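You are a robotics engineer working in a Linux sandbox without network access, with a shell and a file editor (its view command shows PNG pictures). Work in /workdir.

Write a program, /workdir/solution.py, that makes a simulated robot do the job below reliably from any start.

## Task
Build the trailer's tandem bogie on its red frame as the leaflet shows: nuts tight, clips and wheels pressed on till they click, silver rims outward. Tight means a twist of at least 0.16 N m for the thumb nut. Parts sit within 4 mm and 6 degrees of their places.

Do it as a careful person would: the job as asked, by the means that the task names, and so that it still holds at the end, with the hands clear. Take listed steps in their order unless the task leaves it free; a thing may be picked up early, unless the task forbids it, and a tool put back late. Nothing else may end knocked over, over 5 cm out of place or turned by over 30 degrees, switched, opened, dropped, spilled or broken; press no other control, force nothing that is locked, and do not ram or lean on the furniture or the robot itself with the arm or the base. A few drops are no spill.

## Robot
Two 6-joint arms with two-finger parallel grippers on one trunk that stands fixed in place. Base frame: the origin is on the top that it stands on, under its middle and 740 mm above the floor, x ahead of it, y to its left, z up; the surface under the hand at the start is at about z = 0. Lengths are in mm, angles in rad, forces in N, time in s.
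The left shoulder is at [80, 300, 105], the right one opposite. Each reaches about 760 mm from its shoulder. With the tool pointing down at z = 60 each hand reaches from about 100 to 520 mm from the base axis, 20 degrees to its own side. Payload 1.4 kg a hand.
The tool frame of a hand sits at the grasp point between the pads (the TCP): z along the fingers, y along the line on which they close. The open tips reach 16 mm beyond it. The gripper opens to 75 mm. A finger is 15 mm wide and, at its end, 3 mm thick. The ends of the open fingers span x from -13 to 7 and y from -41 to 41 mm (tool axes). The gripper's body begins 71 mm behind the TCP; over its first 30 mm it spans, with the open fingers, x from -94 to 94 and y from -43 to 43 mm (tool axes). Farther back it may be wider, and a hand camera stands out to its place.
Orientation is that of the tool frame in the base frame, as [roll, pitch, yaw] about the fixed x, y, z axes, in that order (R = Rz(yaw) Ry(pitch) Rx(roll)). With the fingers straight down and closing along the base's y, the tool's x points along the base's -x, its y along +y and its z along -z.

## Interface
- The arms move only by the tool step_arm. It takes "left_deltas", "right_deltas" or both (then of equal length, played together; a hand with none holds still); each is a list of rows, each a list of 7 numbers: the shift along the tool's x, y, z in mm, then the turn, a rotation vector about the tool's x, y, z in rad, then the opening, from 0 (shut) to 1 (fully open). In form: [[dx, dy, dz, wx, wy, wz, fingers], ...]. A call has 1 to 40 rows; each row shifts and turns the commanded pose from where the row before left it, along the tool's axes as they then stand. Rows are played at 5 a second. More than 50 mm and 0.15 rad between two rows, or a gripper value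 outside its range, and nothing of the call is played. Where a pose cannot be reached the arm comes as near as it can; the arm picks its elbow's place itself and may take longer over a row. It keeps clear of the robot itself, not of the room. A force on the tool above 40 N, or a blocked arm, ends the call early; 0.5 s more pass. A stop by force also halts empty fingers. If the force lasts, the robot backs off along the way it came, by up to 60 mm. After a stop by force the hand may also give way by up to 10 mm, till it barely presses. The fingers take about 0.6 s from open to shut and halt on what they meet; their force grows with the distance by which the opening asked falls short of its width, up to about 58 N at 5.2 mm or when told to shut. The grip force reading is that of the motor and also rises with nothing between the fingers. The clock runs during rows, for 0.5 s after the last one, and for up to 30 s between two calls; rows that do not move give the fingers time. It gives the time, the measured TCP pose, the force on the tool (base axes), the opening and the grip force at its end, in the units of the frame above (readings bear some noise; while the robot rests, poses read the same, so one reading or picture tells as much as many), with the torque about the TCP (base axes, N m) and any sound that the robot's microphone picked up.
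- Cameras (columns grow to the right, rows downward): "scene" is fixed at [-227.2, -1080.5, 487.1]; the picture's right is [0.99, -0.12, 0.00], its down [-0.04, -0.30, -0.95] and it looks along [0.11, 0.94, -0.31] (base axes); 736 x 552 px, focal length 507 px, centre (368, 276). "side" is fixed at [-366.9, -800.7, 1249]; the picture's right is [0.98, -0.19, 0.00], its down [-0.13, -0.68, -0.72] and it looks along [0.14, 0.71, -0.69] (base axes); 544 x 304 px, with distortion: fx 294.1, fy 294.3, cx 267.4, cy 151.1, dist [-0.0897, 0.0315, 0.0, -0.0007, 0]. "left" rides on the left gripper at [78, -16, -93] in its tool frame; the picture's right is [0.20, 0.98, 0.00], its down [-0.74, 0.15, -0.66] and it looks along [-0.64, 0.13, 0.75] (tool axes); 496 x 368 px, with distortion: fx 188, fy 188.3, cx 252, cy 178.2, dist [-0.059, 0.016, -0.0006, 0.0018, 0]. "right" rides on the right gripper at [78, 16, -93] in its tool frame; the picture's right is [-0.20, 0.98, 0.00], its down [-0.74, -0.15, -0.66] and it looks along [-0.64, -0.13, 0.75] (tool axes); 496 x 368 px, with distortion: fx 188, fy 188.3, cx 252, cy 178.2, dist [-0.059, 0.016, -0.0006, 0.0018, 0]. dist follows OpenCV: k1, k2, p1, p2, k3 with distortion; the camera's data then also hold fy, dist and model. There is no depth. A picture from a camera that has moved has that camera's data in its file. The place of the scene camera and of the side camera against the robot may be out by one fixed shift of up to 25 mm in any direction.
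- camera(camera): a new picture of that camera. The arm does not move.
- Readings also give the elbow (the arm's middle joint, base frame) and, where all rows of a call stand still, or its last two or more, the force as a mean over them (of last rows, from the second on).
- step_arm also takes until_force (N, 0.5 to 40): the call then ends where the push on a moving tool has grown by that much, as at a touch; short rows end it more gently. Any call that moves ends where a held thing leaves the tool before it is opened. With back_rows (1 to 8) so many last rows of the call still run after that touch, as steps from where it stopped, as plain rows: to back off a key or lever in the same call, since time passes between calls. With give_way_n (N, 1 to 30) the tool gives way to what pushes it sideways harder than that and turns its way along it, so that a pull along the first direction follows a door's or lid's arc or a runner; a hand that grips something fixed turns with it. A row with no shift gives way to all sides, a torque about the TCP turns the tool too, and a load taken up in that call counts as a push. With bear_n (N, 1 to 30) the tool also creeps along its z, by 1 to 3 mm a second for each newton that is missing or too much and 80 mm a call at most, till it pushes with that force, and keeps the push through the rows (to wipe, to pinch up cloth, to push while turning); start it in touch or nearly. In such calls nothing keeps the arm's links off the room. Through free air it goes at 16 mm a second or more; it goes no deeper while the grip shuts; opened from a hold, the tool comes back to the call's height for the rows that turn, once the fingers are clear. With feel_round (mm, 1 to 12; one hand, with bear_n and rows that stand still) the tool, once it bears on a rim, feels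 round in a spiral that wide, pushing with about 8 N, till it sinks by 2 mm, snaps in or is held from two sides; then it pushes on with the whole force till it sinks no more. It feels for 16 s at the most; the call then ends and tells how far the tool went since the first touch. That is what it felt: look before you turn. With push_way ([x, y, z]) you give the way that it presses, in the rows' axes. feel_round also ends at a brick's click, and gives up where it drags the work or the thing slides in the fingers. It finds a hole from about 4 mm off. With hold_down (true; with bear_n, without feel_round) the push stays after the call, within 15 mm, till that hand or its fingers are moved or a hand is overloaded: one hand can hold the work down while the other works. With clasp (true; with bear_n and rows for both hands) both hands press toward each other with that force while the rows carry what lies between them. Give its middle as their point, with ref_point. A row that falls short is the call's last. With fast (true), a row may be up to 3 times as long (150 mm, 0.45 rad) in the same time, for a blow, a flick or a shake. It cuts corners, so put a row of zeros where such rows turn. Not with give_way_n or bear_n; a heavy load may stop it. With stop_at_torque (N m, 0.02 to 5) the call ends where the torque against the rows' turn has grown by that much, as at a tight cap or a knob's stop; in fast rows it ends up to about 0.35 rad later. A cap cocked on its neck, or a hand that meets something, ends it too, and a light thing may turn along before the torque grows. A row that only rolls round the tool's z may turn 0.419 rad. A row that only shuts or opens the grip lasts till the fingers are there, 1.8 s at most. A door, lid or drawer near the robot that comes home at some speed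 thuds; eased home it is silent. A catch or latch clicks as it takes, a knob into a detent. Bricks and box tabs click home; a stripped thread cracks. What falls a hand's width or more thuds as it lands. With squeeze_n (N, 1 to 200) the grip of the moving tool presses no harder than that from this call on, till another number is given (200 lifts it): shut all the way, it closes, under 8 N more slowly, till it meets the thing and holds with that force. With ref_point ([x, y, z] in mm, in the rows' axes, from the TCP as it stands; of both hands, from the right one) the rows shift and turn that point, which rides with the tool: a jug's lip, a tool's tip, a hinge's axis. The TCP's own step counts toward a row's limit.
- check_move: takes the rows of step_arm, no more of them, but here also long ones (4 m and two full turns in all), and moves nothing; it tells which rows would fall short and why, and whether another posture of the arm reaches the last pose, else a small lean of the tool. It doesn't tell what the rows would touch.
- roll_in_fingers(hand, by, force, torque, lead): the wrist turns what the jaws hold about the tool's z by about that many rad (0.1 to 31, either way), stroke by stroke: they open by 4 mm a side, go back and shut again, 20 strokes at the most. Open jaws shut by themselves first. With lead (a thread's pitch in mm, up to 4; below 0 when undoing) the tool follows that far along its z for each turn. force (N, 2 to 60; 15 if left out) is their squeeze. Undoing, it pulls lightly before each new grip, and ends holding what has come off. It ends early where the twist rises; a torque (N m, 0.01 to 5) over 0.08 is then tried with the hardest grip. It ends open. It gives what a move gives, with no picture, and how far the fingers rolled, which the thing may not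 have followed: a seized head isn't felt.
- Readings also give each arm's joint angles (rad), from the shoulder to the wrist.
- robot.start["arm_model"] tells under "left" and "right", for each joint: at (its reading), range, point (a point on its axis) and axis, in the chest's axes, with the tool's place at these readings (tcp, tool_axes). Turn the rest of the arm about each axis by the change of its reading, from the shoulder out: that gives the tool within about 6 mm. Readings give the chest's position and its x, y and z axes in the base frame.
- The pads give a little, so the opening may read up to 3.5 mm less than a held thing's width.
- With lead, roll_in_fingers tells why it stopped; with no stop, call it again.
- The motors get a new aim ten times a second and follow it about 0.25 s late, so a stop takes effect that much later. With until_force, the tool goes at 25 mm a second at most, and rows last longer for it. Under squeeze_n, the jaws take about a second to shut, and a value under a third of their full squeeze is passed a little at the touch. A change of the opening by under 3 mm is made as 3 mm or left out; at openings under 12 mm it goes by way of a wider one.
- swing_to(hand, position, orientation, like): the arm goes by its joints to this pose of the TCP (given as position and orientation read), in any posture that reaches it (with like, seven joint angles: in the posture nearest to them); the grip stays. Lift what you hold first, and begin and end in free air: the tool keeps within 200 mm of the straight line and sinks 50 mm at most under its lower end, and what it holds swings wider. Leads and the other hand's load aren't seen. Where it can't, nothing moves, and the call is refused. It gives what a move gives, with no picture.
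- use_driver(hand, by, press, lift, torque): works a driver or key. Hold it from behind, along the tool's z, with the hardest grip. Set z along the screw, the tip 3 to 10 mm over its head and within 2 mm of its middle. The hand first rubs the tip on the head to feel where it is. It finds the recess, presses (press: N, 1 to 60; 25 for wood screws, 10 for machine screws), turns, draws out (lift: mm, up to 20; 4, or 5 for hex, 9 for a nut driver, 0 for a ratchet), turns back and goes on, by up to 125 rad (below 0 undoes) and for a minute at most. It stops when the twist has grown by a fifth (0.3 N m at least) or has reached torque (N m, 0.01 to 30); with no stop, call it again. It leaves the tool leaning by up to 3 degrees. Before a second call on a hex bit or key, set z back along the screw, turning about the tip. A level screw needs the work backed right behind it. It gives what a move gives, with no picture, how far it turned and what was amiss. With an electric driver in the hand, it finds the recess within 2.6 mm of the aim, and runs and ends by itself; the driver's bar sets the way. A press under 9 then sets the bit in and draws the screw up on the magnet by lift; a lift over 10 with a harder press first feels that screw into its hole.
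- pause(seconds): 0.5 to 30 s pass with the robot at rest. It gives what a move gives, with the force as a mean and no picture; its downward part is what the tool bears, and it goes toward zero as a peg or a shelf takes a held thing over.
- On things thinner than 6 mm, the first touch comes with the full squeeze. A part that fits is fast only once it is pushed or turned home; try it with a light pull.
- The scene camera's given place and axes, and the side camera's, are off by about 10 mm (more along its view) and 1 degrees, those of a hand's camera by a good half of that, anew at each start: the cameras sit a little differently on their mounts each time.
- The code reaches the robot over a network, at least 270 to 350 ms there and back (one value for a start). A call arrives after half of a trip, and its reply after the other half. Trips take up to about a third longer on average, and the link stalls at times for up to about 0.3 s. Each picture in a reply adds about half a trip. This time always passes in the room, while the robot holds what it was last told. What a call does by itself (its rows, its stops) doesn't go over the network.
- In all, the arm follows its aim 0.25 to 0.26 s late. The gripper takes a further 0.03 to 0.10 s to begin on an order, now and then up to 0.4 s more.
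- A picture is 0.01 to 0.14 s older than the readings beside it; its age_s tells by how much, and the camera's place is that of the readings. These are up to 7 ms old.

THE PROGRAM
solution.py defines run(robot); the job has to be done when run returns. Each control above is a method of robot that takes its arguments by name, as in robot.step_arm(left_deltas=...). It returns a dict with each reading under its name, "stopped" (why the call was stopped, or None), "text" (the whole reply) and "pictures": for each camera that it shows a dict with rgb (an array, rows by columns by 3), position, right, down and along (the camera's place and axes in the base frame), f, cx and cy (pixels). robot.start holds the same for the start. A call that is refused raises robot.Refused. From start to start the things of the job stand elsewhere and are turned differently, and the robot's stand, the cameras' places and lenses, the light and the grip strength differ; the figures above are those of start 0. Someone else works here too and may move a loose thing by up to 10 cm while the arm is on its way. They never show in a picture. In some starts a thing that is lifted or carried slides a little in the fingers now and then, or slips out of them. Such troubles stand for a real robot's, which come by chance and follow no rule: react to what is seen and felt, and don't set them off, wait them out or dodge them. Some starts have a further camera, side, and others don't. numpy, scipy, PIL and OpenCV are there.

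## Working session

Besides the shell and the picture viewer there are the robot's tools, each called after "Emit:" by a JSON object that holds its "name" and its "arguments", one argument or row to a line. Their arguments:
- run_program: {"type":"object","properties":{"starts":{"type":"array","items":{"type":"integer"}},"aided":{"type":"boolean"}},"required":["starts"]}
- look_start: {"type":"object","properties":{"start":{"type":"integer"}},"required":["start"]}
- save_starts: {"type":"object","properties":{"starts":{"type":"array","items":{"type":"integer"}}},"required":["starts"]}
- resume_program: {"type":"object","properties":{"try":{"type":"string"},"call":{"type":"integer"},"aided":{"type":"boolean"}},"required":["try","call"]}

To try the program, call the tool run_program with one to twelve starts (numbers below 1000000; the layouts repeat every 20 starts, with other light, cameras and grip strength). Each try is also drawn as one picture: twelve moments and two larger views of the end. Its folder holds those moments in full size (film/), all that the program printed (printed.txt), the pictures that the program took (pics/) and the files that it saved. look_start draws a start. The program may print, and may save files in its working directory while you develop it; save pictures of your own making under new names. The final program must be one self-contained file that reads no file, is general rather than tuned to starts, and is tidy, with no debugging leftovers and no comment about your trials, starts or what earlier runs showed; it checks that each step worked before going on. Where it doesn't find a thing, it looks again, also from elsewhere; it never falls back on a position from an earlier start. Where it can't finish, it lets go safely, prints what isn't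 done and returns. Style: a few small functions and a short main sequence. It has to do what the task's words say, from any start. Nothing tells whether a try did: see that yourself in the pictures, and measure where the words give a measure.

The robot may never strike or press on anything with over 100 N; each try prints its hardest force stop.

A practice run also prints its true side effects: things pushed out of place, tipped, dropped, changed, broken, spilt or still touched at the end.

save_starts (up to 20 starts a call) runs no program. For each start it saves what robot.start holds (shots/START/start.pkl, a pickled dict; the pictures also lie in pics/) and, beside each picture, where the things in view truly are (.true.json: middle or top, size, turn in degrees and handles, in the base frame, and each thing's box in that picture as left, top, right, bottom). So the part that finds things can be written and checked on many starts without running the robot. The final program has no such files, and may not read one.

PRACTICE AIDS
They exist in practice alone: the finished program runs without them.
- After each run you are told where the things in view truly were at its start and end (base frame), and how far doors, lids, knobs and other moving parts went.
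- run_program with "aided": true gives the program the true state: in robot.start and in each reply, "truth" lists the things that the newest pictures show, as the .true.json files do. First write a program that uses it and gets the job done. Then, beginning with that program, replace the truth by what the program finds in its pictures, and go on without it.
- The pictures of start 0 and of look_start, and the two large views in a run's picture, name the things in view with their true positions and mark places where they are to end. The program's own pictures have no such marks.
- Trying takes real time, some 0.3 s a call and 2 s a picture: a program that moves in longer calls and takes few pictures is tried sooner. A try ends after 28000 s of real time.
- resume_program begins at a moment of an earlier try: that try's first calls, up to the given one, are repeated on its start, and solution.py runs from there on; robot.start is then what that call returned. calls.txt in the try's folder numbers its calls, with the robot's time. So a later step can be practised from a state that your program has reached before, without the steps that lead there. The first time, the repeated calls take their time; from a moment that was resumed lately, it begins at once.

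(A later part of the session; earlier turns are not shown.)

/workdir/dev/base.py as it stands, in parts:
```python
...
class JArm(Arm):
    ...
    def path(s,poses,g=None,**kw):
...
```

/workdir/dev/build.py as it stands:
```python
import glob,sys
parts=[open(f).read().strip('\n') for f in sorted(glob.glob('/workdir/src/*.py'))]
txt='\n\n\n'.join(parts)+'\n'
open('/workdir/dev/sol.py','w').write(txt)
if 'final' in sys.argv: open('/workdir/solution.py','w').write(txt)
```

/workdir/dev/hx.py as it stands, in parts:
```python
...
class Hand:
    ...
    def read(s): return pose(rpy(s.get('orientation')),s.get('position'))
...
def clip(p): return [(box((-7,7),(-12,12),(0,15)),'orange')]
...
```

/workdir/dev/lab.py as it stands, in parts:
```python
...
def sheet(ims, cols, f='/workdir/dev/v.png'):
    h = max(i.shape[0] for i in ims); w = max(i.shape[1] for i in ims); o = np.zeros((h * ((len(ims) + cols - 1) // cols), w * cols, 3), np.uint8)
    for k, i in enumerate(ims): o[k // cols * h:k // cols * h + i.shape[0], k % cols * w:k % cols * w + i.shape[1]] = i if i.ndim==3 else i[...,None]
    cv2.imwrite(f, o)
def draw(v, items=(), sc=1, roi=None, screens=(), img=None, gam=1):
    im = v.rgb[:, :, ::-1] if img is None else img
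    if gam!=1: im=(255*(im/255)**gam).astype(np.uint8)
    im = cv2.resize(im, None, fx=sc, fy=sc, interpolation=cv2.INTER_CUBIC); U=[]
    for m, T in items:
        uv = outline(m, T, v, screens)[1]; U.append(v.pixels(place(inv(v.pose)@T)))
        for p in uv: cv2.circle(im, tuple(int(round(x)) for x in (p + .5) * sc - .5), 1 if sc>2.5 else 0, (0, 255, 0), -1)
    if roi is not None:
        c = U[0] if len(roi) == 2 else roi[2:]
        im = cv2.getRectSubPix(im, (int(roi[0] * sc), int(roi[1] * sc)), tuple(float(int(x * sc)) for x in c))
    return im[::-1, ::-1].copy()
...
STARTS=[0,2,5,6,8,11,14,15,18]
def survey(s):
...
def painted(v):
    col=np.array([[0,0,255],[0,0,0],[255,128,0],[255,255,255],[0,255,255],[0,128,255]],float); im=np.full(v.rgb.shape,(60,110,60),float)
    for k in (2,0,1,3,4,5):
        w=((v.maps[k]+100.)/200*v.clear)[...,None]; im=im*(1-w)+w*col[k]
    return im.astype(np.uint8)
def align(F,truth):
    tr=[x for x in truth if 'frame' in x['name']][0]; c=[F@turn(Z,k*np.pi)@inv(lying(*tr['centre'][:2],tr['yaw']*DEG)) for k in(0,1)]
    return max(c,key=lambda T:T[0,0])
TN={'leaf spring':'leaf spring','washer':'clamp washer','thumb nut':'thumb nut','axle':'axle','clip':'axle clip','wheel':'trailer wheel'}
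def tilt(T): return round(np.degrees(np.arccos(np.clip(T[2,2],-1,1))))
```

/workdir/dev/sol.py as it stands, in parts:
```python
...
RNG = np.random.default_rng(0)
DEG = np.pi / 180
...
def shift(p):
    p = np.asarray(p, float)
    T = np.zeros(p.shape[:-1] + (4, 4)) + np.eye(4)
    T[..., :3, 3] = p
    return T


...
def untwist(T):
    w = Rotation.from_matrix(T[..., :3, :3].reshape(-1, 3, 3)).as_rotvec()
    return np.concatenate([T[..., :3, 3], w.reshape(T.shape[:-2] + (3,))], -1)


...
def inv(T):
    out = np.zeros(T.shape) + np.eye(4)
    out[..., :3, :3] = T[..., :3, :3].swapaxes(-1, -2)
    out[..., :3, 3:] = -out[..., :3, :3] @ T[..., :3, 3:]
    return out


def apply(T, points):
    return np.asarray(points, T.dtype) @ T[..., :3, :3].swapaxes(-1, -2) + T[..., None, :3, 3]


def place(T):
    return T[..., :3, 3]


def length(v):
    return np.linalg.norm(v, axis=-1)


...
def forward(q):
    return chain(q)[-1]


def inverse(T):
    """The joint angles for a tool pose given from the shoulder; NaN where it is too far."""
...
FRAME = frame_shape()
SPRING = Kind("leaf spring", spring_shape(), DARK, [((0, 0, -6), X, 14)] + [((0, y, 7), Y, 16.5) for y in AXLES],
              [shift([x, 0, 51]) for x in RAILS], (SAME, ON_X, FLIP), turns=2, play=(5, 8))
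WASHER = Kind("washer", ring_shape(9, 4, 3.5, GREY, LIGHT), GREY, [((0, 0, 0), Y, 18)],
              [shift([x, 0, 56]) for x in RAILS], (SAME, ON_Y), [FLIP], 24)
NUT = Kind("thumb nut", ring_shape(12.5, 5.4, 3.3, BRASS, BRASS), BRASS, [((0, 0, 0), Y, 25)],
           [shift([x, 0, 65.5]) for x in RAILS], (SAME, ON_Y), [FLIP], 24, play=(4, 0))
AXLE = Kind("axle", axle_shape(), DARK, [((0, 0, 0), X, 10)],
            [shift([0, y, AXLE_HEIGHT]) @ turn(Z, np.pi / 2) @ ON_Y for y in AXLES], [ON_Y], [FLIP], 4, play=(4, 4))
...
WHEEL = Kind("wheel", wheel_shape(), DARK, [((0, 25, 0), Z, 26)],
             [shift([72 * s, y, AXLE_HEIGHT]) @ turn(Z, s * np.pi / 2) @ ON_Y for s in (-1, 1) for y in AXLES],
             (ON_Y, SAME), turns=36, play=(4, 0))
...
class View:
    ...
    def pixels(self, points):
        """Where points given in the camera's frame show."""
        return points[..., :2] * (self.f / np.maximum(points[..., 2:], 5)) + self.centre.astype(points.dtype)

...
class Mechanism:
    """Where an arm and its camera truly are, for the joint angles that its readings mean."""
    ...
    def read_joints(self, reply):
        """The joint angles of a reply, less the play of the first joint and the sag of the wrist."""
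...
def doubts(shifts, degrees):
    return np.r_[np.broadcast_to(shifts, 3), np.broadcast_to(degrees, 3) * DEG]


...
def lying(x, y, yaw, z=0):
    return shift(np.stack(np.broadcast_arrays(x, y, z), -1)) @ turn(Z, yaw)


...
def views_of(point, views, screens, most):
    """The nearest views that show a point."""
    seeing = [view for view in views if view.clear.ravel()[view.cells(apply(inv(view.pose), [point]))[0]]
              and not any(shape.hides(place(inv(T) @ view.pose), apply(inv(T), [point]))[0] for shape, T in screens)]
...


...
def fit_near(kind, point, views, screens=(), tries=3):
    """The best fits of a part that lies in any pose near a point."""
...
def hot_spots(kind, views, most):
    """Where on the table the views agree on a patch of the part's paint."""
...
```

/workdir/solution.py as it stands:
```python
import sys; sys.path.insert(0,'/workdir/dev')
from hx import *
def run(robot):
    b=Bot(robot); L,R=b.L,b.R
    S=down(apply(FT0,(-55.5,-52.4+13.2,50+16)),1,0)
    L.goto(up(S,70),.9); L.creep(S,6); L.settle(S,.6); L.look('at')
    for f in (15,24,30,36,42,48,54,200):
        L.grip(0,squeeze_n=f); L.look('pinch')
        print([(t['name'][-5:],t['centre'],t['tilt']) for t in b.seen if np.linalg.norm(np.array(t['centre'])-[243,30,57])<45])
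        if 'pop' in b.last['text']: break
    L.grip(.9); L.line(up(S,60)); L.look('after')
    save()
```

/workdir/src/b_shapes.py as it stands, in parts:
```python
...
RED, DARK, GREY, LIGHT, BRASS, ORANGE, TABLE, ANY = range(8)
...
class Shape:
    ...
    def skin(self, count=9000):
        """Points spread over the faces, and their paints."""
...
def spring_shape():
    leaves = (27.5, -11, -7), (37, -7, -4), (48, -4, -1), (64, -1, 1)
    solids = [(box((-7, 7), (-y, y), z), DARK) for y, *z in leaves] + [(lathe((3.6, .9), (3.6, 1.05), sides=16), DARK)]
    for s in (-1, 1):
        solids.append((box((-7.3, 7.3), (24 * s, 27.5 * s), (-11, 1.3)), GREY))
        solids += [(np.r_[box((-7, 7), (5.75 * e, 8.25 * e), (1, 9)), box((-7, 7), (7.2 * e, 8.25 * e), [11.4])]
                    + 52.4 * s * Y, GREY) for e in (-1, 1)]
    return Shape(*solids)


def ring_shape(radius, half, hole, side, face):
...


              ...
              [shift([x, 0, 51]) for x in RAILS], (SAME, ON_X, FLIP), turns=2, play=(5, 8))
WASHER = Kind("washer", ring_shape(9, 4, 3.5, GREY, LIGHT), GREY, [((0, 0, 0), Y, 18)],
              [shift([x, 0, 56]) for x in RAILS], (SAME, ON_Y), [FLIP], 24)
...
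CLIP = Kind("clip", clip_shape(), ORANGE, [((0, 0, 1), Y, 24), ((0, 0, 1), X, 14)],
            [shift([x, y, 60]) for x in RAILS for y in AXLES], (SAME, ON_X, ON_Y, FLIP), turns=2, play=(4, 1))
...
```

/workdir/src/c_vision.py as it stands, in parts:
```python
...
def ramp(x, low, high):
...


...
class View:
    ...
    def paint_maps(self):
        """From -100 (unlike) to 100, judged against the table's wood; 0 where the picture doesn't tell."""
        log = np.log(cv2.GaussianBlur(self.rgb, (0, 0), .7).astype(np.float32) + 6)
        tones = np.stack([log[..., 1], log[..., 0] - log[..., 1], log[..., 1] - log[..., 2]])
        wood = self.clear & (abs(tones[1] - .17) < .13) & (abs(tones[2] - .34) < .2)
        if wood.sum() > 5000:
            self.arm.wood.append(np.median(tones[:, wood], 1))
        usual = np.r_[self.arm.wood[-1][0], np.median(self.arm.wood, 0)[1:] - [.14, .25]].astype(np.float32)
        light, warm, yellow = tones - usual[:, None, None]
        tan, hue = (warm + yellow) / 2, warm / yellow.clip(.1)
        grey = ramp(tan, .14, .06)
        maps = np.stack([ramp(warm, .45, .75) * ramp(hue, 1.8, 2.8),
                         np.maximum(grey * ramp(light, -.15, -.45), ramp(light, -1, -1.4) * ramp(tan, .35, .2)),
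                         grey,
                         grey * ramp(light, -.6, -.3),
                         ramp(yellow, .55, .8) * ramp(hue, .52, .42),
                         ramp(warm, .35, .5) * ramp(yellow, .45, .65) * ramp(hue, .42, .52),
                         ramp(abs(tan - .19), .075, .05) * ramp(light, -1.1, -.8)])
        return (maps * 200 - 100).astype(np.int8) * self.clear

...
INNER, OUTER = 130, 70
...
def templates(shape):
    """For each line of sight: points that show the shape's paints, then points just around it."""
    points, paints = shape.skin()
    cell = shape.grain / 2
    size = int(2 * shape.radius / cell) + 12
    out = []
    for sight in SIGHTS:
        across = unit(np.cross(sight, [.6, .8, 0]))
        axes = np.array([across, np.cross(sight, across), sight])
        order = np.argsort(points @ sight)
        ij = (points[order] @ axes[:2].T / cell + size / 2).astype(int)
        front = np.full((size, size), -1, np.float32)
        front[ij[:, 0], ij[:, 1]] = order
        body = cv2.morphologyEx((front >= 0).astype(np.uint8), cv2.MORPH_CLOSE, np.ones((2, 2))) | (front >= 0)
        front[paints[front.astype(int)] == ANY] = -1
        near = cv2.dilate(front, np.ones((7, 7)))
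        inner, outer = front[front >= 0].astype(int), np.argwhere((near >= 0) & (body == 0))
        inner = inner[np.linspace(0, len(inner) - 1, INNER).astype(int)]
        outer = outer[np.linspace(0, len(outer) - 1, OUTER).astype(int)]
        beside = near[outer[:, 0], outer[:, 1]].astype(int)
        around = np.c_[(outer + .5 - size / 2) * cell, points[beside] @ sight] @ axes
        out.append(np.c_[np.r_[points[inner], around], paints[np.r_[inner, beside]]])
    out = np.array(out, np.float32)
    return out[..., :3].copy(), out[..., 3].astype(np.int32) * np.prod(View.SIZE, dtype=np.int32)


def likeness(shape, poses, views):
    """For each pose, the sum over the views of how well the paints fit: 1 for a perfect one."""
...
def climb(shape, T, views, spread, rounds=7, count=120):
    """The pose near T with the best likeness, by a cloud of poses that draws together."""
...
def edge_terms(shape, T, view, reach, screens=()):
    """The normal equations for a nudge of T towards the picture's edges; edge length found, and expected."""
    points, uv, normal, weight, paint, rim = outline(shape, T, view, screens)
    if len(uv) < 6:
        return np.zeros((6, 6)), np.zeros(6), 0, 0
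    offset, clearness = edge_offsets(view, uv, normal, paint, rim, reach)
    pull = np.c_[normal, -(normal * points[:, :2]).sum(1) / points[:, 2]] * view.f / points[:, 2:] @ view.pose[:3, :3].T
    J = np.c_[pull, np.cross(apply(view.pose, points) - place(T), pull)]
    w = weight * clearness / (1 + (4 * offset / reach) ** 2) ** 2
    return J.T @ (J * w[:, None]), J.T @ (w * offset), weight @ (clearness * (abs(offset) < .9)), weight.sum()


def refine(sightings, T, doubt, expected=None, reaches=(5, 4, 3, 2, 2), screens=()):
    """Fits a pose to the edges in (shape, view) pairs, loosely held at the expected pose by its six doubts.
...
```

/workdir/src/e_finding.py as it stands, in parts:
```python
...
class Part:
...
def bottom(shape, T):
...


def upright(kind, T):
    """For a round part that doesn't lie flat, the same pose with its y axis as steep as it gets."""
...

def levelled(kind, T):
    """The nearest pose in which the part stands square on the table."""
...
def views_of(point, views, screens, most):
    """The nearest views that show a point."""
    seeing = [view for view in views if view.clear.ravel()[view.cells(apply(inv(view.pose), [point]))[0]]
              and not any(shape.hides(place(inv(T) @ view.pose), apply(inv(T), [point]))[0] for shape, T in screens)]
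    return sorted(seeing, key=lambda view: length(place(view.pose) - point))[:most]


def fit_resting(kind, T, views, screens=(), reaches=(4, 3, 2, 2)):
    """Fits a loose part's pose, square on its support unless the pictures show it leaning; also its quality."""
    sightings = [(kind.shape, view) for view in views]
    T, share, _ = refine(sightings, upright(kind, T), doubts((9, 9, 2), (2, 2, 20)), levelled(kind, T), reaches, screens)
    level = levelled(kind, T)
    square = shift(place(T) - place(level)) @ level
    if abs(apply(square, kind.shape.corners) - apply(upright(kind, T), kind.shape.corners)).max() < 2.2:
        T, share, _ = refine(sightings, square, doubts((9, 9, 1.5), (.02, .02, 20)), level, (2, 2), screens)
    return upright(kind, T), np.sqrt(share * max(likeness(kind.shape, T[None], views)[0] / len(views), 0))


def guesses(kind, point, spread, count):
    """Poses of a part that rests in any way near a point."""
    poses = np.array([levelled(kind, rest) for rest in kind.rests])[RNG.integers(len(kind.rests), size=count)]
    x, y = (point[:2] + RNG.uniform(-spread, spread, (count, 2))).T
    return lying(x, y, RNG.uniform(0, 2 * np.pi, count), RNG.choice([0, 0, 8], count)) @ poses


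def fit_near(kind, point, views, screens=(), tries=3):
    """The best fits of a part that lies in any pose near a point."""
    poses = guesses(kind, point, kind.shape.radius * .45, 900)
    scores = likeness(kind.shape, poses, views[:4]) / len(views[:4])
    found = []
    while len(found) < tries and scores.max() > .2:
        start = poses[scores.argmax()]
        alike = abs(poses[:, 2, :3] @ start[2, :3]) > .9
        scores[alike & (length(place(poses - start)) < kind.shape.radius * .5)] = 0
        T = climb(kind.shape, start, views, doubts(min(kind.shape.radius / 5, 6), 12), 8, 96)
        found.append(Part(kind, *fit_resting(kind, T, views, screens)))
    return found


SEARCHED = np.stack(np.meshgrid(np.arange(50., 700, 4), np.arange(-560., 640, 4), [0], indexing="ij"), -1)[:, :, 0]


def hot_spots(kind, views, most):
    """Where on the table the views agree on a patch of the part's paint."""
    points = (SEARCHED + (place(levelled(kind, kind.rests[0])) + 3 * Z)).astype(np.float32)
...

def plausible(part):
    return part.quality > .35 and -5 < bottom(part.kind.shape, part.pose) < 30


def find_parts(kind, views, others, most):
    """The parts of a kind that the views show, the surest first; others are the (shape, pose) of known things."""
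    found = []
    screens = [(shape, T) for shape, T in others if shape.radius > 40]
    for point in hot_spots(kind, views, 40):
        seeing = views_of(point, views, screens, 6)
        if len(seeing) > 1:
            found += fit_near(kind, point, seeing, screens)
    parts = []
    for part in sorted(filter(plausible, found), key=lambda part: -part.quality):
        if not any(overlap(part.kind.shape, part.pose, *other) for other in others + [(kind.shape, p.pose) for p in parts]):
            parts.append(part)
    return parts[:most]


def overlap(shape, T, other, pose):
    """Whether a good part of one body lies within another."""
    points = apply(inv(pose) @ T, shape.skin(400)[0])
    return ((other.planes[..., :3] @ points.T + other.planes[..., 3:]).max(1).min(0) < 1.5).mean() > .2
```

```bash
cd /workdir; cat > dev/t.py <<'E'
from lab import *
ims=[]
for s,k in ((0,AXLE),(5,SPRING),(8,SPRING),(5,NUT),(14,NUT),(18,NUT),(11,WHEEL),(0,WASHER)):
    A,V,F,truth=survey(s); M=align(F,truth); H=hot_spots(k,V,40); best=None
    for x in [x for x in truth if x['name']==TN[k.name]]:
        c=apply(M,[x['centre']])[0]; d=length(H-c); vs=views_of(c,V,[(FRAME,F)],6); P=fit_near(k,H[d.argmin()],vs) if len(vs)>1 else []; P.sort(key=lambda p:-p.quality); q=P[0].quality if P else 0
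        if best is None or q<best[0]: best=(q,c,vs,P,d)
    q,c,vs,P,d=best; print(s,k.name,c,len(vs),'spot',d.argmin(),d.min().round(),[(round(p.quality,2),(place(p.pose)-c).round(),tilt(p.pose)) for p in P],[round(length(place(v.pose)-c)) for v in vs])
    w=max(40,int(k.shape.radius*1.8)); 
    for v in (vs*3)[:3]:
        uv=v.pixels(apply(inv(v.pose),[c]))[0]; it=[(k.shape,P[0].pose)] if P else []
        ims+=[draw(v,it,230/w,(w,w,*uv)),draw(v,[],230/w,(w,w,*uv),img=painted(v))]
sheet(ims,6)
E
sed -i 's/for k in (2,0,1,3,4,5)/for k in (2,0,1,3,4,5)/; s/1 if sc>2.5 else 0/1 if sc>7 else 0/' dev/lab.py; python dev/t.py
```

```text
0 axle [ 445.51 -170.46   23.  ] 6 spot 8 47.0 [(np.float64(0.65), array([-0., -1., -1.]), 90)] [247, 308, 321, 373, 397, 404]
5 leaf spring [236.68 556.5    7.  ] 6 spot 2 10.0 [(np.float64(0.46), array([0., 3., 2.]), 90), (np.float64(0.38), array([  1., -12.,   5.]), 24), (np.float64(0.35), array([ -1., -13.,   3.]), 121)] [278, 355, 438, 738, 1055, 1061]
8 leaf spring [427.14 440.92  11.  ] 6 spot 3 6.0 [(np.float64(0.69), array([ 2.,  3., -0.]), 0), (np.float64(0.52), array([-13.,  -5.,   4.]), 16), (np.float64(0.47), array([ 3.,  6., -4.]), 89)] [282, 301, 310, 347, 367, 411]
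5 thumb nut [413.87 183.93   6.  ] 6 spot 1 3.0 [(np.float64(0.58), array([-0., -0., -1.]), 42), (np.float64(0.58), array([-1.,  0., -1.]), 47), (np.float64(0.57), array([-0.,  0., -0.]), 101)] [250, 316, 381, 391, 392, 411]
14 thumb nut [312.23 183.95   6.  ] 6 spot 0 3.0 [(np.float64(0.6), array([ 2., -0.,  0.]), 34), (np.float64(0.58), array([ 2.,  0., -1.]), 46), (np.float64(0.55), array([ 2.,  1., -1.]), 90)] [236, 292, 320, 347, 352, 355]
18 thumb nut [341.61 124.04   6.  ] 6 spot 1 3.0 [(np.float64(0.56), array([-1.,  2., -1.]), 52), (np.float64(0.48), array([-1.,  2., -1.]), 90), (np.float64(0.46), array([-2.,  2., -1.]), 90)] [250, 259, 276, 292, 301, 313]
11 wheel [254.28 210.23  50.  ] 6 spot 5 18.0 [(np.float64(0.37), array([-2., -7., -5.]), 111), (np.float64(0.31), array([ -4., -27., -14.]), 0), (np.float64(0.3), array([-14., -31.,  18.]), 124)] [222, 332, 342, 364, 383, 398]
0 washer [401.77 549.92   4.  ] 6 spot 1 6.0 [(np.float64(0.61), array([5., 0., 4.]), 28), (np.float64(0.61), array([5., 0., 4.]), 28), (np.float64(0.58), array([6., 1., 5.]), 125)] [344, 345, 347, 357, 719, 887]
```

View /workdir/dev/v.png

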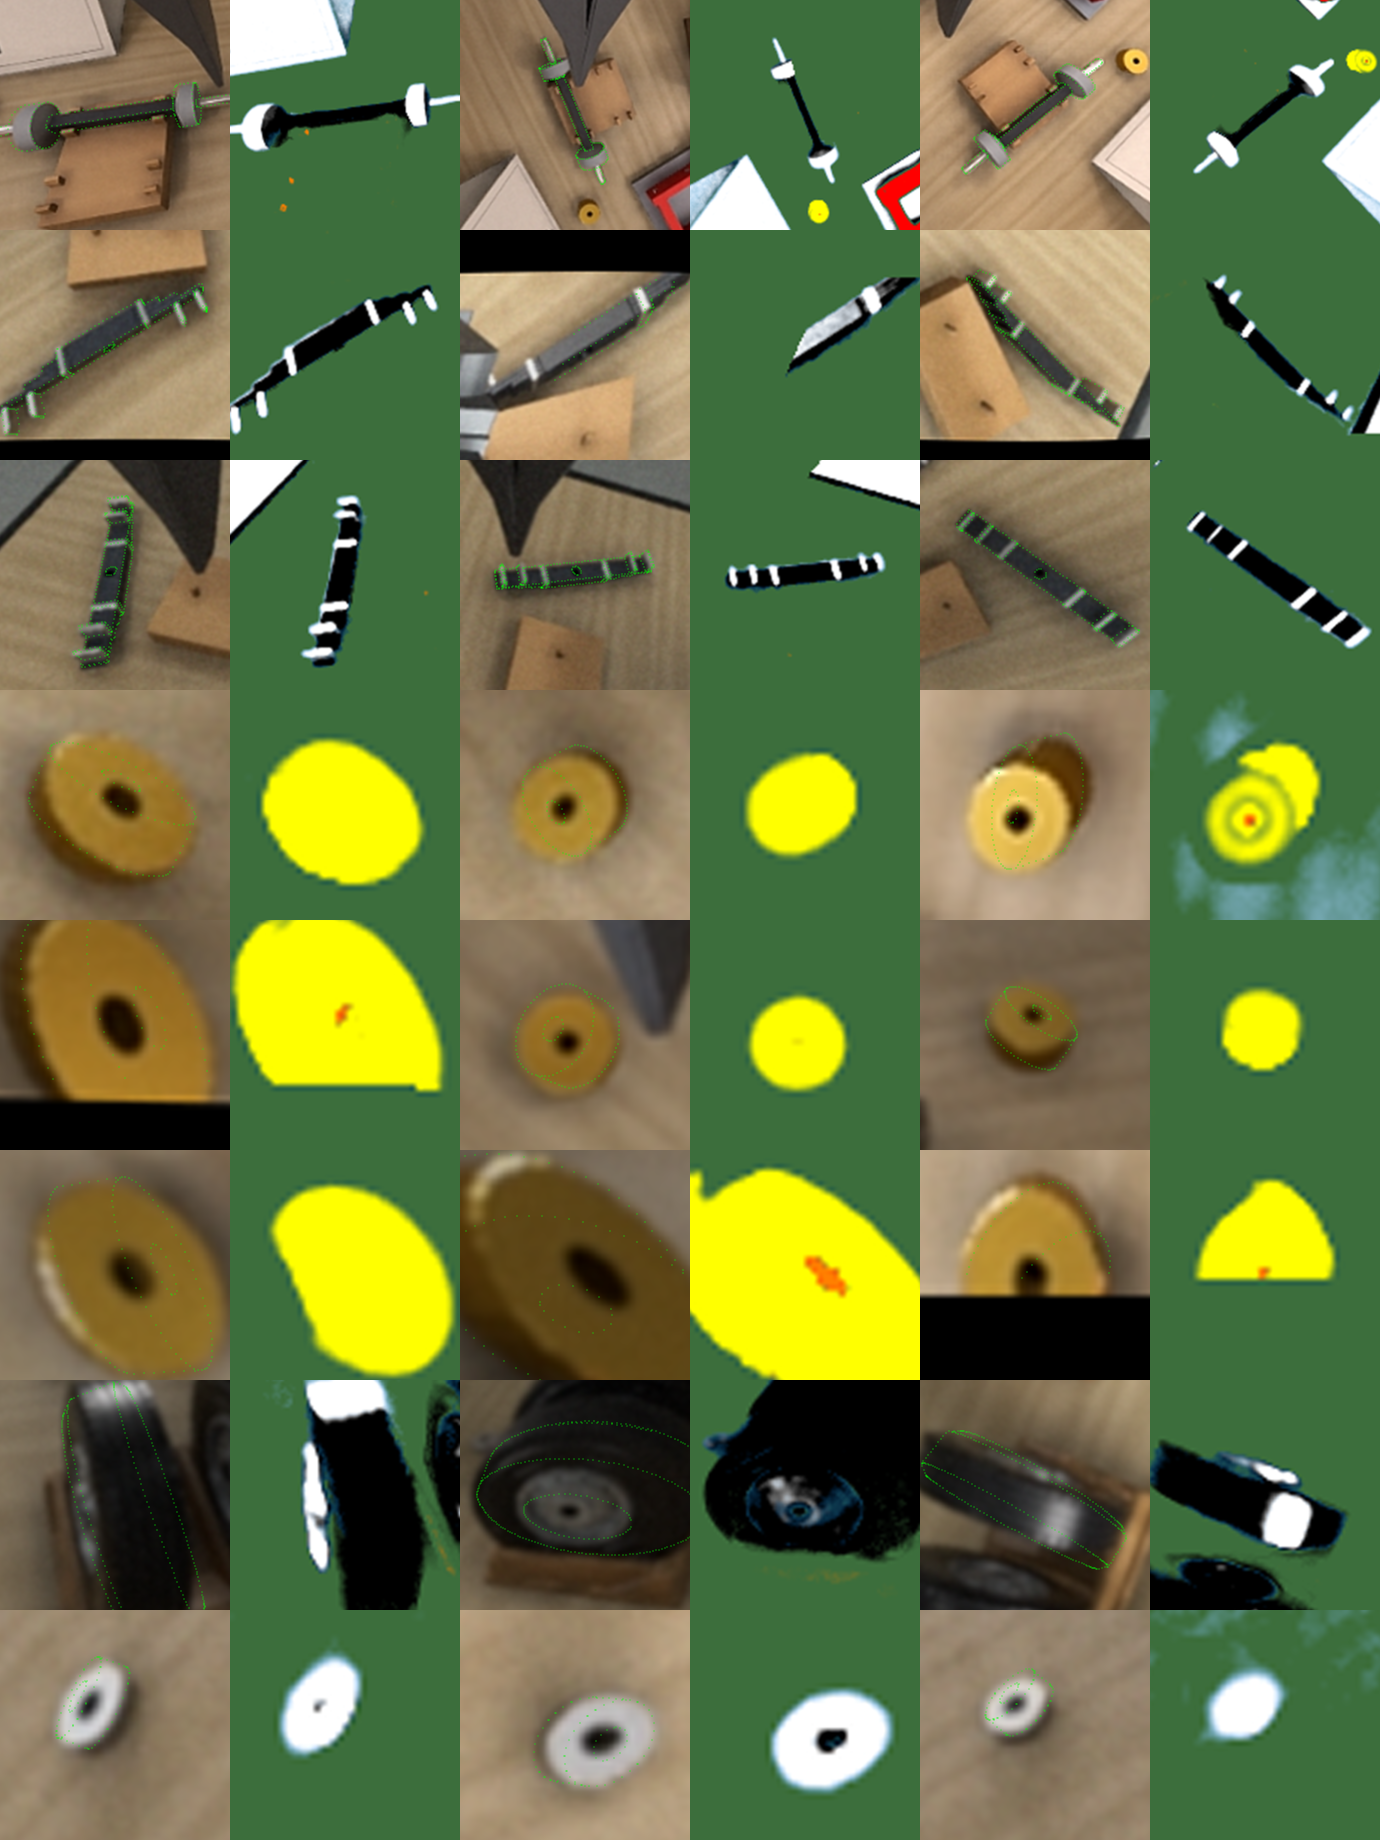

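```bash
cd /workdir; python - <<'E'
p='src/c_vision.py'; s=open(p).read()
s=s.replace('''        maps = np.stack([ramp(warm, .45, .75) * ramp(hue, 1.8, 2.8),
                         np.maximum(grey * ramp(light, -.15, -.45), ramp(light, -1, -1.4) * ramp(tan, .35, .2)),
''','''        hole = ramp(cv2.morphologyEx(light, cv2.MORPH_BLACKHAT, np.ones((13, 13))), .4, .8) * ramp(light, -.2, -.6)
        dark = np.max([grey * ramp(light, -.15, -.45), ramp(light, -1, -1.4) * ramp(tan, .35, .2), hole], 0)
        maps = np.stack([ramp(warm, .45, .75) * ramp(hue, 1.8, 2.8),
                         dark,
''').replace("ramp(yellow, .55, .8) * ramp(hue, .52, .42)","ramp(yellow, .5, .8) * ramp(hue, .52, .42)")
s=s.replace('''        inner = inner[np.linspace(0, len(inner) - 1, INNER).astype(int)]
''','''        inner = inner[np.argsort(paints[inner], kind="stable")]
        weight = np.cumsum(np.bincount(paints[inner])[paints[inner]] ** -.45)
        inner = inner[np.searchsorted(weight, (np.arange(INNER) + .5) / INNER * weight[-1])]
''')
s=s.replace("weight @ (clearness * (abs(offset) < .9))","weight @ (clearness * np.exp(-(offset / 1.2) ** 2))")
open(p,'w').write(s)
p='src/b_shapes.py'; s=open(p).read()
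s=s.replace("ring_shape(9, 4, 3.5, GREY, LIGHT), GREY","ring_shape(9, 4, 3.5, ANY, LIGHT), LIGHT").replace("(-11, 1.3)), GREY)","(-11, 1.3)), LIGHT)").replace("+ 52.4 * s * Y, GREY)","+ 52.4 * s * Y, LIGHT)")
open(p,'w').write(s)
p='src/e_finding.py'; s=open(p).read()
a=s.index('def fit_resting'); b=s.index('def guesses')
s=s[:a]+'''def fit_pose(kind, T, views, screens, leaning):
    """Fits a loose part's pose from near T, square on its support or free to lean."""
    level = levelled(kind, T)
    T = upright(kind, T) if leaning else shift(place(T) - place(level)) @ level
    doubt = doubts((9, 9, 2), (6, 6, 20) if leaning else (.01, .01, 20))
    T, share, _ = refine([(kind.shape, view) for view in views], T, doubt, level, (4, 3, 2, 2), screens)
    colour = max(likeness(kind.shape, T[None], views)[0] / len(views), 0)
    return Part(kind, upright(kind, T), share ** .6 * colour ** .4 * (.93 if leaning else 1))


def surest(parts):
    return max(parts, key=lambda part: part.quality)


'''+s[b:]
a=s.index('def fit_near'); b=s.index('SEARCHED')
s=s[:a]+'''def fit_near(kind, point, views, screens=(), tries=3):
    """The best fits of a part that lies in any pose near a point."""
    poses = guesses(kind, point, kind.shape.radius * .55, 1000)
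    scores = likeness(kind.shape, poses, views[:4]) / len(views[:4])
    step = min(kind.shape.radius / 5, 7)
    found = []
    while len(found) < tries and scores.max() > .15:
        start = poses[scores.argmax()]
        alike = abs(poses[:, 2, :3] @ start[2, :3]) > .9
        scores[alike & (length(place(poses - start)) < kind.shape.radius * .5)] = 0
        T = climb(kind.shape, start, views, doubts((step, step, 3), (0, 0, 12)), 6, 80)
        found.append(fit_pose(kind, T, views, screens, False))
    for part in [part for part in found if part.quality > .25]:
        T = climb(kind.shape, part.pose, views, doubts(step / 2, (15, 15, 6)), 8, 96)
        found.append(fit_pose(kind, T, views, screens, True))
    return found


'''+s[b:]
s=s.replace('''    return sorted(seeing, key=lambda view: length(place(view.pose) - point))[:most]
''','''    far = np.array([length(place(view.pose) - point) for view in seeing])
    return [seeing[k] for k in np.argsort(far)[:most] if far[k] < 2 * far.min()]
''')
s=s.replace("-5 < bottom","-8 < bottom")
open(p,'w').write(s)
E
python dev/build.py; cat > dev/det.py <<'E'
from lab import *
for s in STARTS[int(sys.argv[1])::2]:
    A,V,F,truth=survey(s); M=align(F,truth); others=[(FRAME,F)]; print('start',s)
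    for k in (WHEEL,AXLE,SPRING,CLIP,NUT,WASHER):
        t=time.time(); P=find_parts(k,V,others,len(k.seats)+1); tr=[x for x in truth if x['name']==TN[k.name]]; C=apply(M,[x['centre'] for x in tr]); out=[]
        for p in P:
            j=length(C-place(p.pose)).argmin(); d=place(p.pose)-C[j]; tl=tilt(p.pose); tl=min(tl,180-tl) if k.round else tl
            out.append(f"{p.quality:.2f}"[1:]+(f" {length(d[:2]):.0f},{d[2]:.0f}"+(f" t{tl}/{tr[j]['tilt']}" if abs(tl-(90 if k in(WHEEL,AXLE) else tr[j]['tilt']))>3 else '') if length(d)<25 else f"X{place(p.pose).round().astype(int)}"))
        print(f'  {k.name[:6]:6s} {time.time()-t:.0f}s',len(tr),' | '.join(out)); others+=[(k.shape,p.pose) for p in P[:len(k.seats)]]
E
export OMP_NUM_THREADS=1; python dev/det.py 0 > /tmp/a & python dev/det.py 1 > /tmp/b; wait; cat /tmp/a /tmp/b
```

```text
start 0
  wheel  12s 4 .58 4,-0 | .58 2,-1 | .57 3,-1 | .55 2,0 | .42X[ 484 -497   38]
  axle   4s 2 .73 2,-1 | .66 0,-1 | .38X[489 458  10]
  leaf s 13s 2 .68 5,-0 | .50 4,-2 t31/0 | .37X[ 316 -496   19]
  clip   2s 4 .76 5,-2 | .68 5,-2 | .60 4,0 | .50 3,9 t172/0 | .45 2,1 t90/0
  thumb  4s 2 .84 3,-2 | .83 2,-2 | .45X[ 452 -406   19]
  washer 5s 2 .75 6,1 | .69 4,1 | .45X[526 -39   6]
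start 5
  wheel  11s 4 .60 2,-1 | .60 2,1 | .58 0,-0 | .58 2,-2 | .41X[ 438 -453   40]
  axle   4s 2 .69 1,1 | .67 2,0 | .36X[242 561  12]
  leaf s 11s 2 .67 3,2 | .64 3,2 | .41X[ 362 -434   28]
  clip   2s 4 .73 1,-0 | .71 1,-1 | .65 1,0 | .63 2,0 | .39 2,-0 t105/0
  thumb  6s 2 .78 2,-0 | .69 0,-1 | .39X[ 501 -490   21]
  washer 6s 2 .76 2,-0 | .61 3,1 | .48X[393 530   4]
start 8
  wheel  11s 4 .57 2,2 | .56 1,-0 | .55 3,-1 | .52 3,-2 t85/90 | .38X[ 535 -552   52]
  axle   5s 2 .68 1,-1 | .67 2,1 | .40X[446 451   9]
  leaf s 13s 2 .69 3,-1 | .56 6,-5 t90/0 | .38X[ 365 -531   26]
  clip   2s 4 .76 2,0 | .73 1,-1 | .71 2,-0 | .56 3,1 t180/0
  thumb  3s 2 .73 3,-1 | .62 3,-2 | .44X[ 98 625  12]
  washer 6s 2 .74 2,-0 | .71 1,-1 | .40X[ 576 -101   11]
start 14
  wheel  12s 4 .60 2,-1 | .57 1,-4 | .56 2,-2 | .55 2,-1 | .40X[ 539 -441   36]
  axle   4s 2 .71 1,-1 | .62 2,-2
  leaf s 13s 2 .53 4,-7 t180/5 | .50 4,-7 t180/0 | .42X[ 369 -482   26]
  clip   2s 4 .72 3,-0 | .65 5,-0 | .62 4,-1 | .59 5,-1
  thumb  5s 2 .75 2,-1 | .75 2,-1 | .42X[ 506 -539   39]
  washer 7s 2 .63 5,1 | .47 8,2 | .45X[563 361  12]
start 18
  wheel  10s 4 .60 2,-1 | .53 4,-1 | .50 3,-3 | .50 1,-1 | .40X[ 475 -580   43]
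  axle   3s 2 .64 1,-0 | .63 3,-1 | .36X[229 237   9]
  leaf s 7s 2 .52 4,1 t14/0 | .42 3,-14 t169/22
  clip   2s 4 .64 1,-0 | .63 2,0 | .52 3,-2 | .47 4,5 t163/0
  thumb  2s 2 .77 2,-2 | .66 2,-1 | .42X[ 444 -552   23]
  washer 4s 2 .73 1,-2 | .71 1,1 | .41X[387 407  12]
start 2
  wheel  10s 4 .53 6,-4 | .53 3,-1 | .47 3,-2 | .46 2,-3 | .38X[248 583  19]
  axle   4s 2 .62 2,1 | .61 3,-1 | .40X[222 293   9]
  leaf s 8s 2 .72 3,-2 | .48 3,-4 t180/0
  clip   2s 4 .64 3,-2 | .61 2,-1 | .56 3,7 t180/0 | .56 2,-0 | .46 2,1 t90/0
  thumb  3s 2 .78 2,-1 | .70 2,-1 | .53X[ 52 579   7]
  washer 6s 2 .69 4,-1 | .62 2,1 | .38X[600 263  19]
start 6
  wheel  13s 4 .60 1,-2 | .58 2,-2 | .58 1,-1 | .52 3,-3 | .41X[300 585   8]
  axle   4s 2 .64 1,0 | .62 2,-0 | .38X[476 109  18]
  leaf s 10s 2 .58 5,-2 | .53 2,-10 t180/22 | .41X[ 372 -562   19]
  clip   2s 4 .74 2,-2 | .73 2,0 | .72 2,0 | .72 2,-2 | .46 1,8 t90/0
  thumb  2s 2 .78 1,-2 | .72 3,-1 | .47X[ 98 572  11]
  washer 6s 2 .72 2,1 | .71 2,0 | .48X[359 586   6]
start 11
  wheel  8s 4 .53 3,0 | .46 1,-2 | .45 4,0 | .42X[ 522 -459   51] | .41 5,-4
  axle   3s 2 .71 2,-0 | .66 2,0
  leaf s 8s 2 .61 2,-1 | .41 2,6 t180/90
  clip   2s 4 .70 2,-1 | .68 1,-0 | .63 3,-3 | .50 2,-2 | .42 0,1 t90/0
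  thumb  4s 2 .68 2,-1 | .66 2,-1 | .44X[ 502 -421   33]
  washer 5s 2 .68 1,0 | .59 2,1 | .38X[460 241   2]
start 15
  wheel  12s 4 .53 7,-10 | .52 4,-1 | .52 4,-4 | .50 5,-1 t84/90 | .43X[255 557  16]
  axle   4s 2 .69 3,-0 | .68 2,0 | .40X[505 273   9]
  leaf s 9s 2 .71 2,1 | .67 3,0 | .37X[472 635  20]
  clip   2s 4 .77 0,-0 | .71 3,-0 | .70 3,-2 | .60 2,1 t180/0 | .48X[103 647   9]
  thumb  2s 2 .72 3,-1 | .57 2,-3 t57/38 | .51X[ 52 533   5]
  washer 8s 2 .81 1,0 | .72 3,-1 | .41X[523 121   9]
```

```bash
cd /workdir; python - <<'E'
p='src/e_finding.py'; s=open(p).read()
s=s.replace('''    return Part(kind, upright(kind, T), share ** .6 * colour ** .4 * (.93 if leaning else 1))
''','''    T = upright(kind, T)
    usual = (.94 if leaning else 1) * (1 if kind.round or T[2, 2] > .7 else .92)
    return Part(kind, T, share ** .6 * colour ** .4 * usual * ramp(bottom(kind.shape, T), -12, -4))
''')
a=s.index('def guesses'); b=s.index('SEARCHED')
s=s[:a]+'''def best_guess(kind, rests, point, spread, views):
    """The pose near a point, resting in one of the given ways, in which the paints fit best; and how well."""
    count = 150 if kind.shape.radius < 20 else 600
    poses = np.array([levelled(kind, rest) for rest in rests])[RNG.integers(len(rests), size=count)]
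    x, y = (point[:2] + RNG.uniform(-spread, spread, (count, 2))).T
    poses = lying(x, y, RNG.uniform(0, 2 * np.pi, count), RNG.choice([0, 0, 8], count)) @ poses
    T = poses[likeness(kind.shape, poses, views[:4]).argmax()]
    step = np.clip(spread / 3, 2, 8)
    T = climb(kind.shape, T, views, doubts((step, step, 3), (0, 0, 10)), 7, 64)
    return T, likeness(kind.shape, T[None], views)[0] / len(views)


def examine(kind, point, views, screens=()):
    """The best fit of a part that lies in any pose very near a point."""
    found = [fit_pose(kind, best_guess(kind, [rest], point, kind.shape.radius / 5, views)[0], views, screens, False)
             for rest in kind.rests]
    for part in found[:]:
        T = climb(kind.shape, part.pose, views, doubts(2 + kind.shape.radius / 25, (16, 16, 5)), 9, 96)
        found.append(fit_pose(kind, T, views, screens, True))
    return surest(found)


'''+s[b:]
a=s.index('def plausible'); b=s.index('def overlap')
s=s[:a]+'''def find_parts(kind, views, others, most):
    """The parts of a kind that the views show, the surest first; others are the (shape, pose) of known things."""
    screens = [(shape, T) for shape, T in others if shape.radius > 40]
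    rough = []
    for point in hot_spots(kind, views, 30):
        seeing = views_of(point, views, screens, 6)
        for _ in range(2 if len(seeing) > 1 else 0):
            rough.append(Part(kind, *best_guess(kind, kind.rests, point, kind.shape.radius * .55, seeing)))
    found = []
    for part in distinct(rough, others, .2)[:most + 4]:
        seeing = views_of(place(part.pose), views, screens, 8)
        found += [examine(kind, place(part.pose), seeing, screens)] if seeing else []
    return distinct(found, others, .35)[:most]


def distinct(parts, others, least):
    """Those parts of some quality that lie low and neither in a known thing nor in a surer part."""
    kept = []
    for part in sorted(parts, key=lambda part: -part.quality):
        shape, taken = part.kind.shape, others + [(other.kind.shape, other.pose) for other in kept]
        if part.quality > least and bottom(shape, part.pose) < 30 and not any(overlap(shape, part.pose, *o) for o in taken):
            kept.append(part)
    return kept


'''+s[b:]
s=s.replace('''    points = apply(inv(pose) @ T, shape.skin(400)[0])
''','''    if length(place(T) - place(pose)) < min(shape.radius, other.radius) / 2:
        return True
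    points = apply(inv(pose) @ T, shape.skin(400)[0])
''')
open(p,'w').write(s)
E
python dev/build.py; export OMP_NUM_THREADS=1; python dev/det.py 0 > /tmp/a & python dev/det.py 1 > /tmp/b; wait; cat /tmp/a /tmp/b | grep -v -E "thumb|axle"
```

```text
start 0
  wheel  5s 4 .58 3,-3 | .56 3,-1 | .56 2,-1 | .49 3,5 | .42X[ 480 -439   44]
  leaf s 6s 2 .68 5,-0 | .68 1,-0 | .40X[ 316 -459   29]
  clip   3s 4 .76 5,-2 | .68 5,-2 | .66 3,-0 | .53 5,-1
  washer 3s 2 .76 5,1 | .72 4,1 | .43X[525 -47   8]
start 5
  wheel  4s 4 .61 0,-0 | .61 2,1 | .55 1,-1 | .54 1,-1 | .38X[ 1 -3 14]
  leaf s 6s 2 .66 3,2 | .44 4,2 t62/90
  clip   3s 4 .72 1,-0 | .71 1,-1 | .64 2,0 | .64 1,0
  washer 3s 2 .76 2,-0 | .60 3,1 | .36X[398 635   4]
start 8
  wheel  5s 4 .61 1,-1 | .58 1,-2 | .57 2,-2 | .52 1,-2
  leaf s 6s 2 .71 3,-1 | .67 3,-1 | .37X[ 365 -535   23]
  clip   3s 4 .78 3,0 | .71 1,-0 | .71 2,-0 | .70 1,-1
  washer 4s 2 .73 2,-1 | .70 1,0 | .46X[ 576 -103   10]
start 14
  wheel  4s 4 .60 2,-1 | .58 2,-1 | .57 1,-3 | .55 2,-1
  leaf s 7s 2 .68 4,0 | .60 5,1 | .40X[ 370 -481   24]
  clip   3s 4 .72 3,-1 | .66 4,-1 | .65 5,-0 | .58 5,-1
  washer 4s 2 .57 6,1 | .48 3,3 | .44X[567 -61  13]
start 18
  wheel  4s 4 .55 1,-1 | .54 4,0 | .53 4,-1 t82/90 | .46 6,3
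  leaf s 6s 2 .57 2,-0 | .51 4,1 | .36X[ 317 -600   23]
  clip   4s 4 .66 2,-1 | .65 1,-0 | .55 5,-3 | .50 4,-2
  washer 3s 2 .73 1,-2 | .67 1,0 | .40X[ 532 -291    7]
start 2
  wheel  4s 4 .53 2,-2 | .50 3,-2 | .48 7,-1 | .47 3,-2 | .36X[249 584  15]
  leaf s 5s 2 .72 3,-2 | .64 4,1
  clip   3s 4 .68 2,-1 | .65 2,-2 | .64 3,-2 | .53 3,-1 t0/90
  washer 2s 2 .69 3,-2 | .62 2,1
start 6
  wheel  4s 4 .59 2,-0 | .59 2,-3 | .57 0,-0 | .51 3,-3 | .40X[294 602  10]
  leaf s 6s 2 .67 2,-1 | .56 5,-1 t42/55 | .39X[ 373 -559   26]
  clip   3s 4 .73 2,-3 | .72 2,-2 | .71 2,0 | .71 2,0
  washer 3s 2 .73 1,1 | .73 2,-2 | .48X[359 586   5]
start 11
  wheel  4s 4 .52 3,3 | .50 2,-1 | .49 2,0 | .44 5,-1
  leaf s 6s 2 .61 2,-1 | .53 1,1
  clip   3s 4 .71 2,-1 | .68 1,-0 | .62 3,-3 | .49 3,-3
  washer 3s 2 .69 1,-0 | .62 2,0
start 15
  wheel  4s 4 .56 4,-0 | .53 4,-3 | .53 4,-6 | .52 3,-0 | .41X[252 554  12]
  leaf s 6s 2 .71 2,1 | .67 3,0
  clip   4s 4 .78 2,-1 | .77 0,-0 | .72 3,-2 | .71 3,-1 | .42X[102 645   6]
  washer 4s 2 .80 2,-0 | .69 3,-1 | .40X[ 516 -188   10]
```

```bash
cd /workdir
cat > solution.py <<'E'
import sys; sys.path.insert(0,'/workdir/dev')
from sol import *
import pickle
def run(robot):
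    out=[]
    for side in ('left','right'):
        m=Mechanism(side); r=robot.start; rng=np.random.default_rng(1)
        def rd(r):
            T = shift(r[side + "_position"]); T[:3, :3] = Rotation.from_euler("xyz", r[side + "_orientation"]).as_matrix(); return inverse(inv(m.shoulder) @ T)
        c=rd(r)
        def go(q):
            nonlocal c
            n=int(abs(q-c).max()/.08)+1; P=forward(np.linspace(c,q,n+1)); rows=np.c_[untwist(inv(P[:-1])@P[1:]),np.ones(n)].tolist()
            r=robot.step_arm(**{side+'_deltas':rows}); c=q; out.append((side,q,rd(r),r[side+'_force'],r[side+'_wrist_torque']))
        for q0 in ([-25*m.sign,5,90,75,5,20],[-15*m.sign,35,50,70,-10,-30]):
            q0=np.array(q0)*DEG; go(q0)
            for a in list(np.cumsum([.3]*8+[-.3]*14+[.3]*12)): go(q0+a*DEG*np.array([1,1,-1,1,1,1]))
    pickle.dump(out,open('log.pkl','wb'))
E
```

```text
(no output)
```

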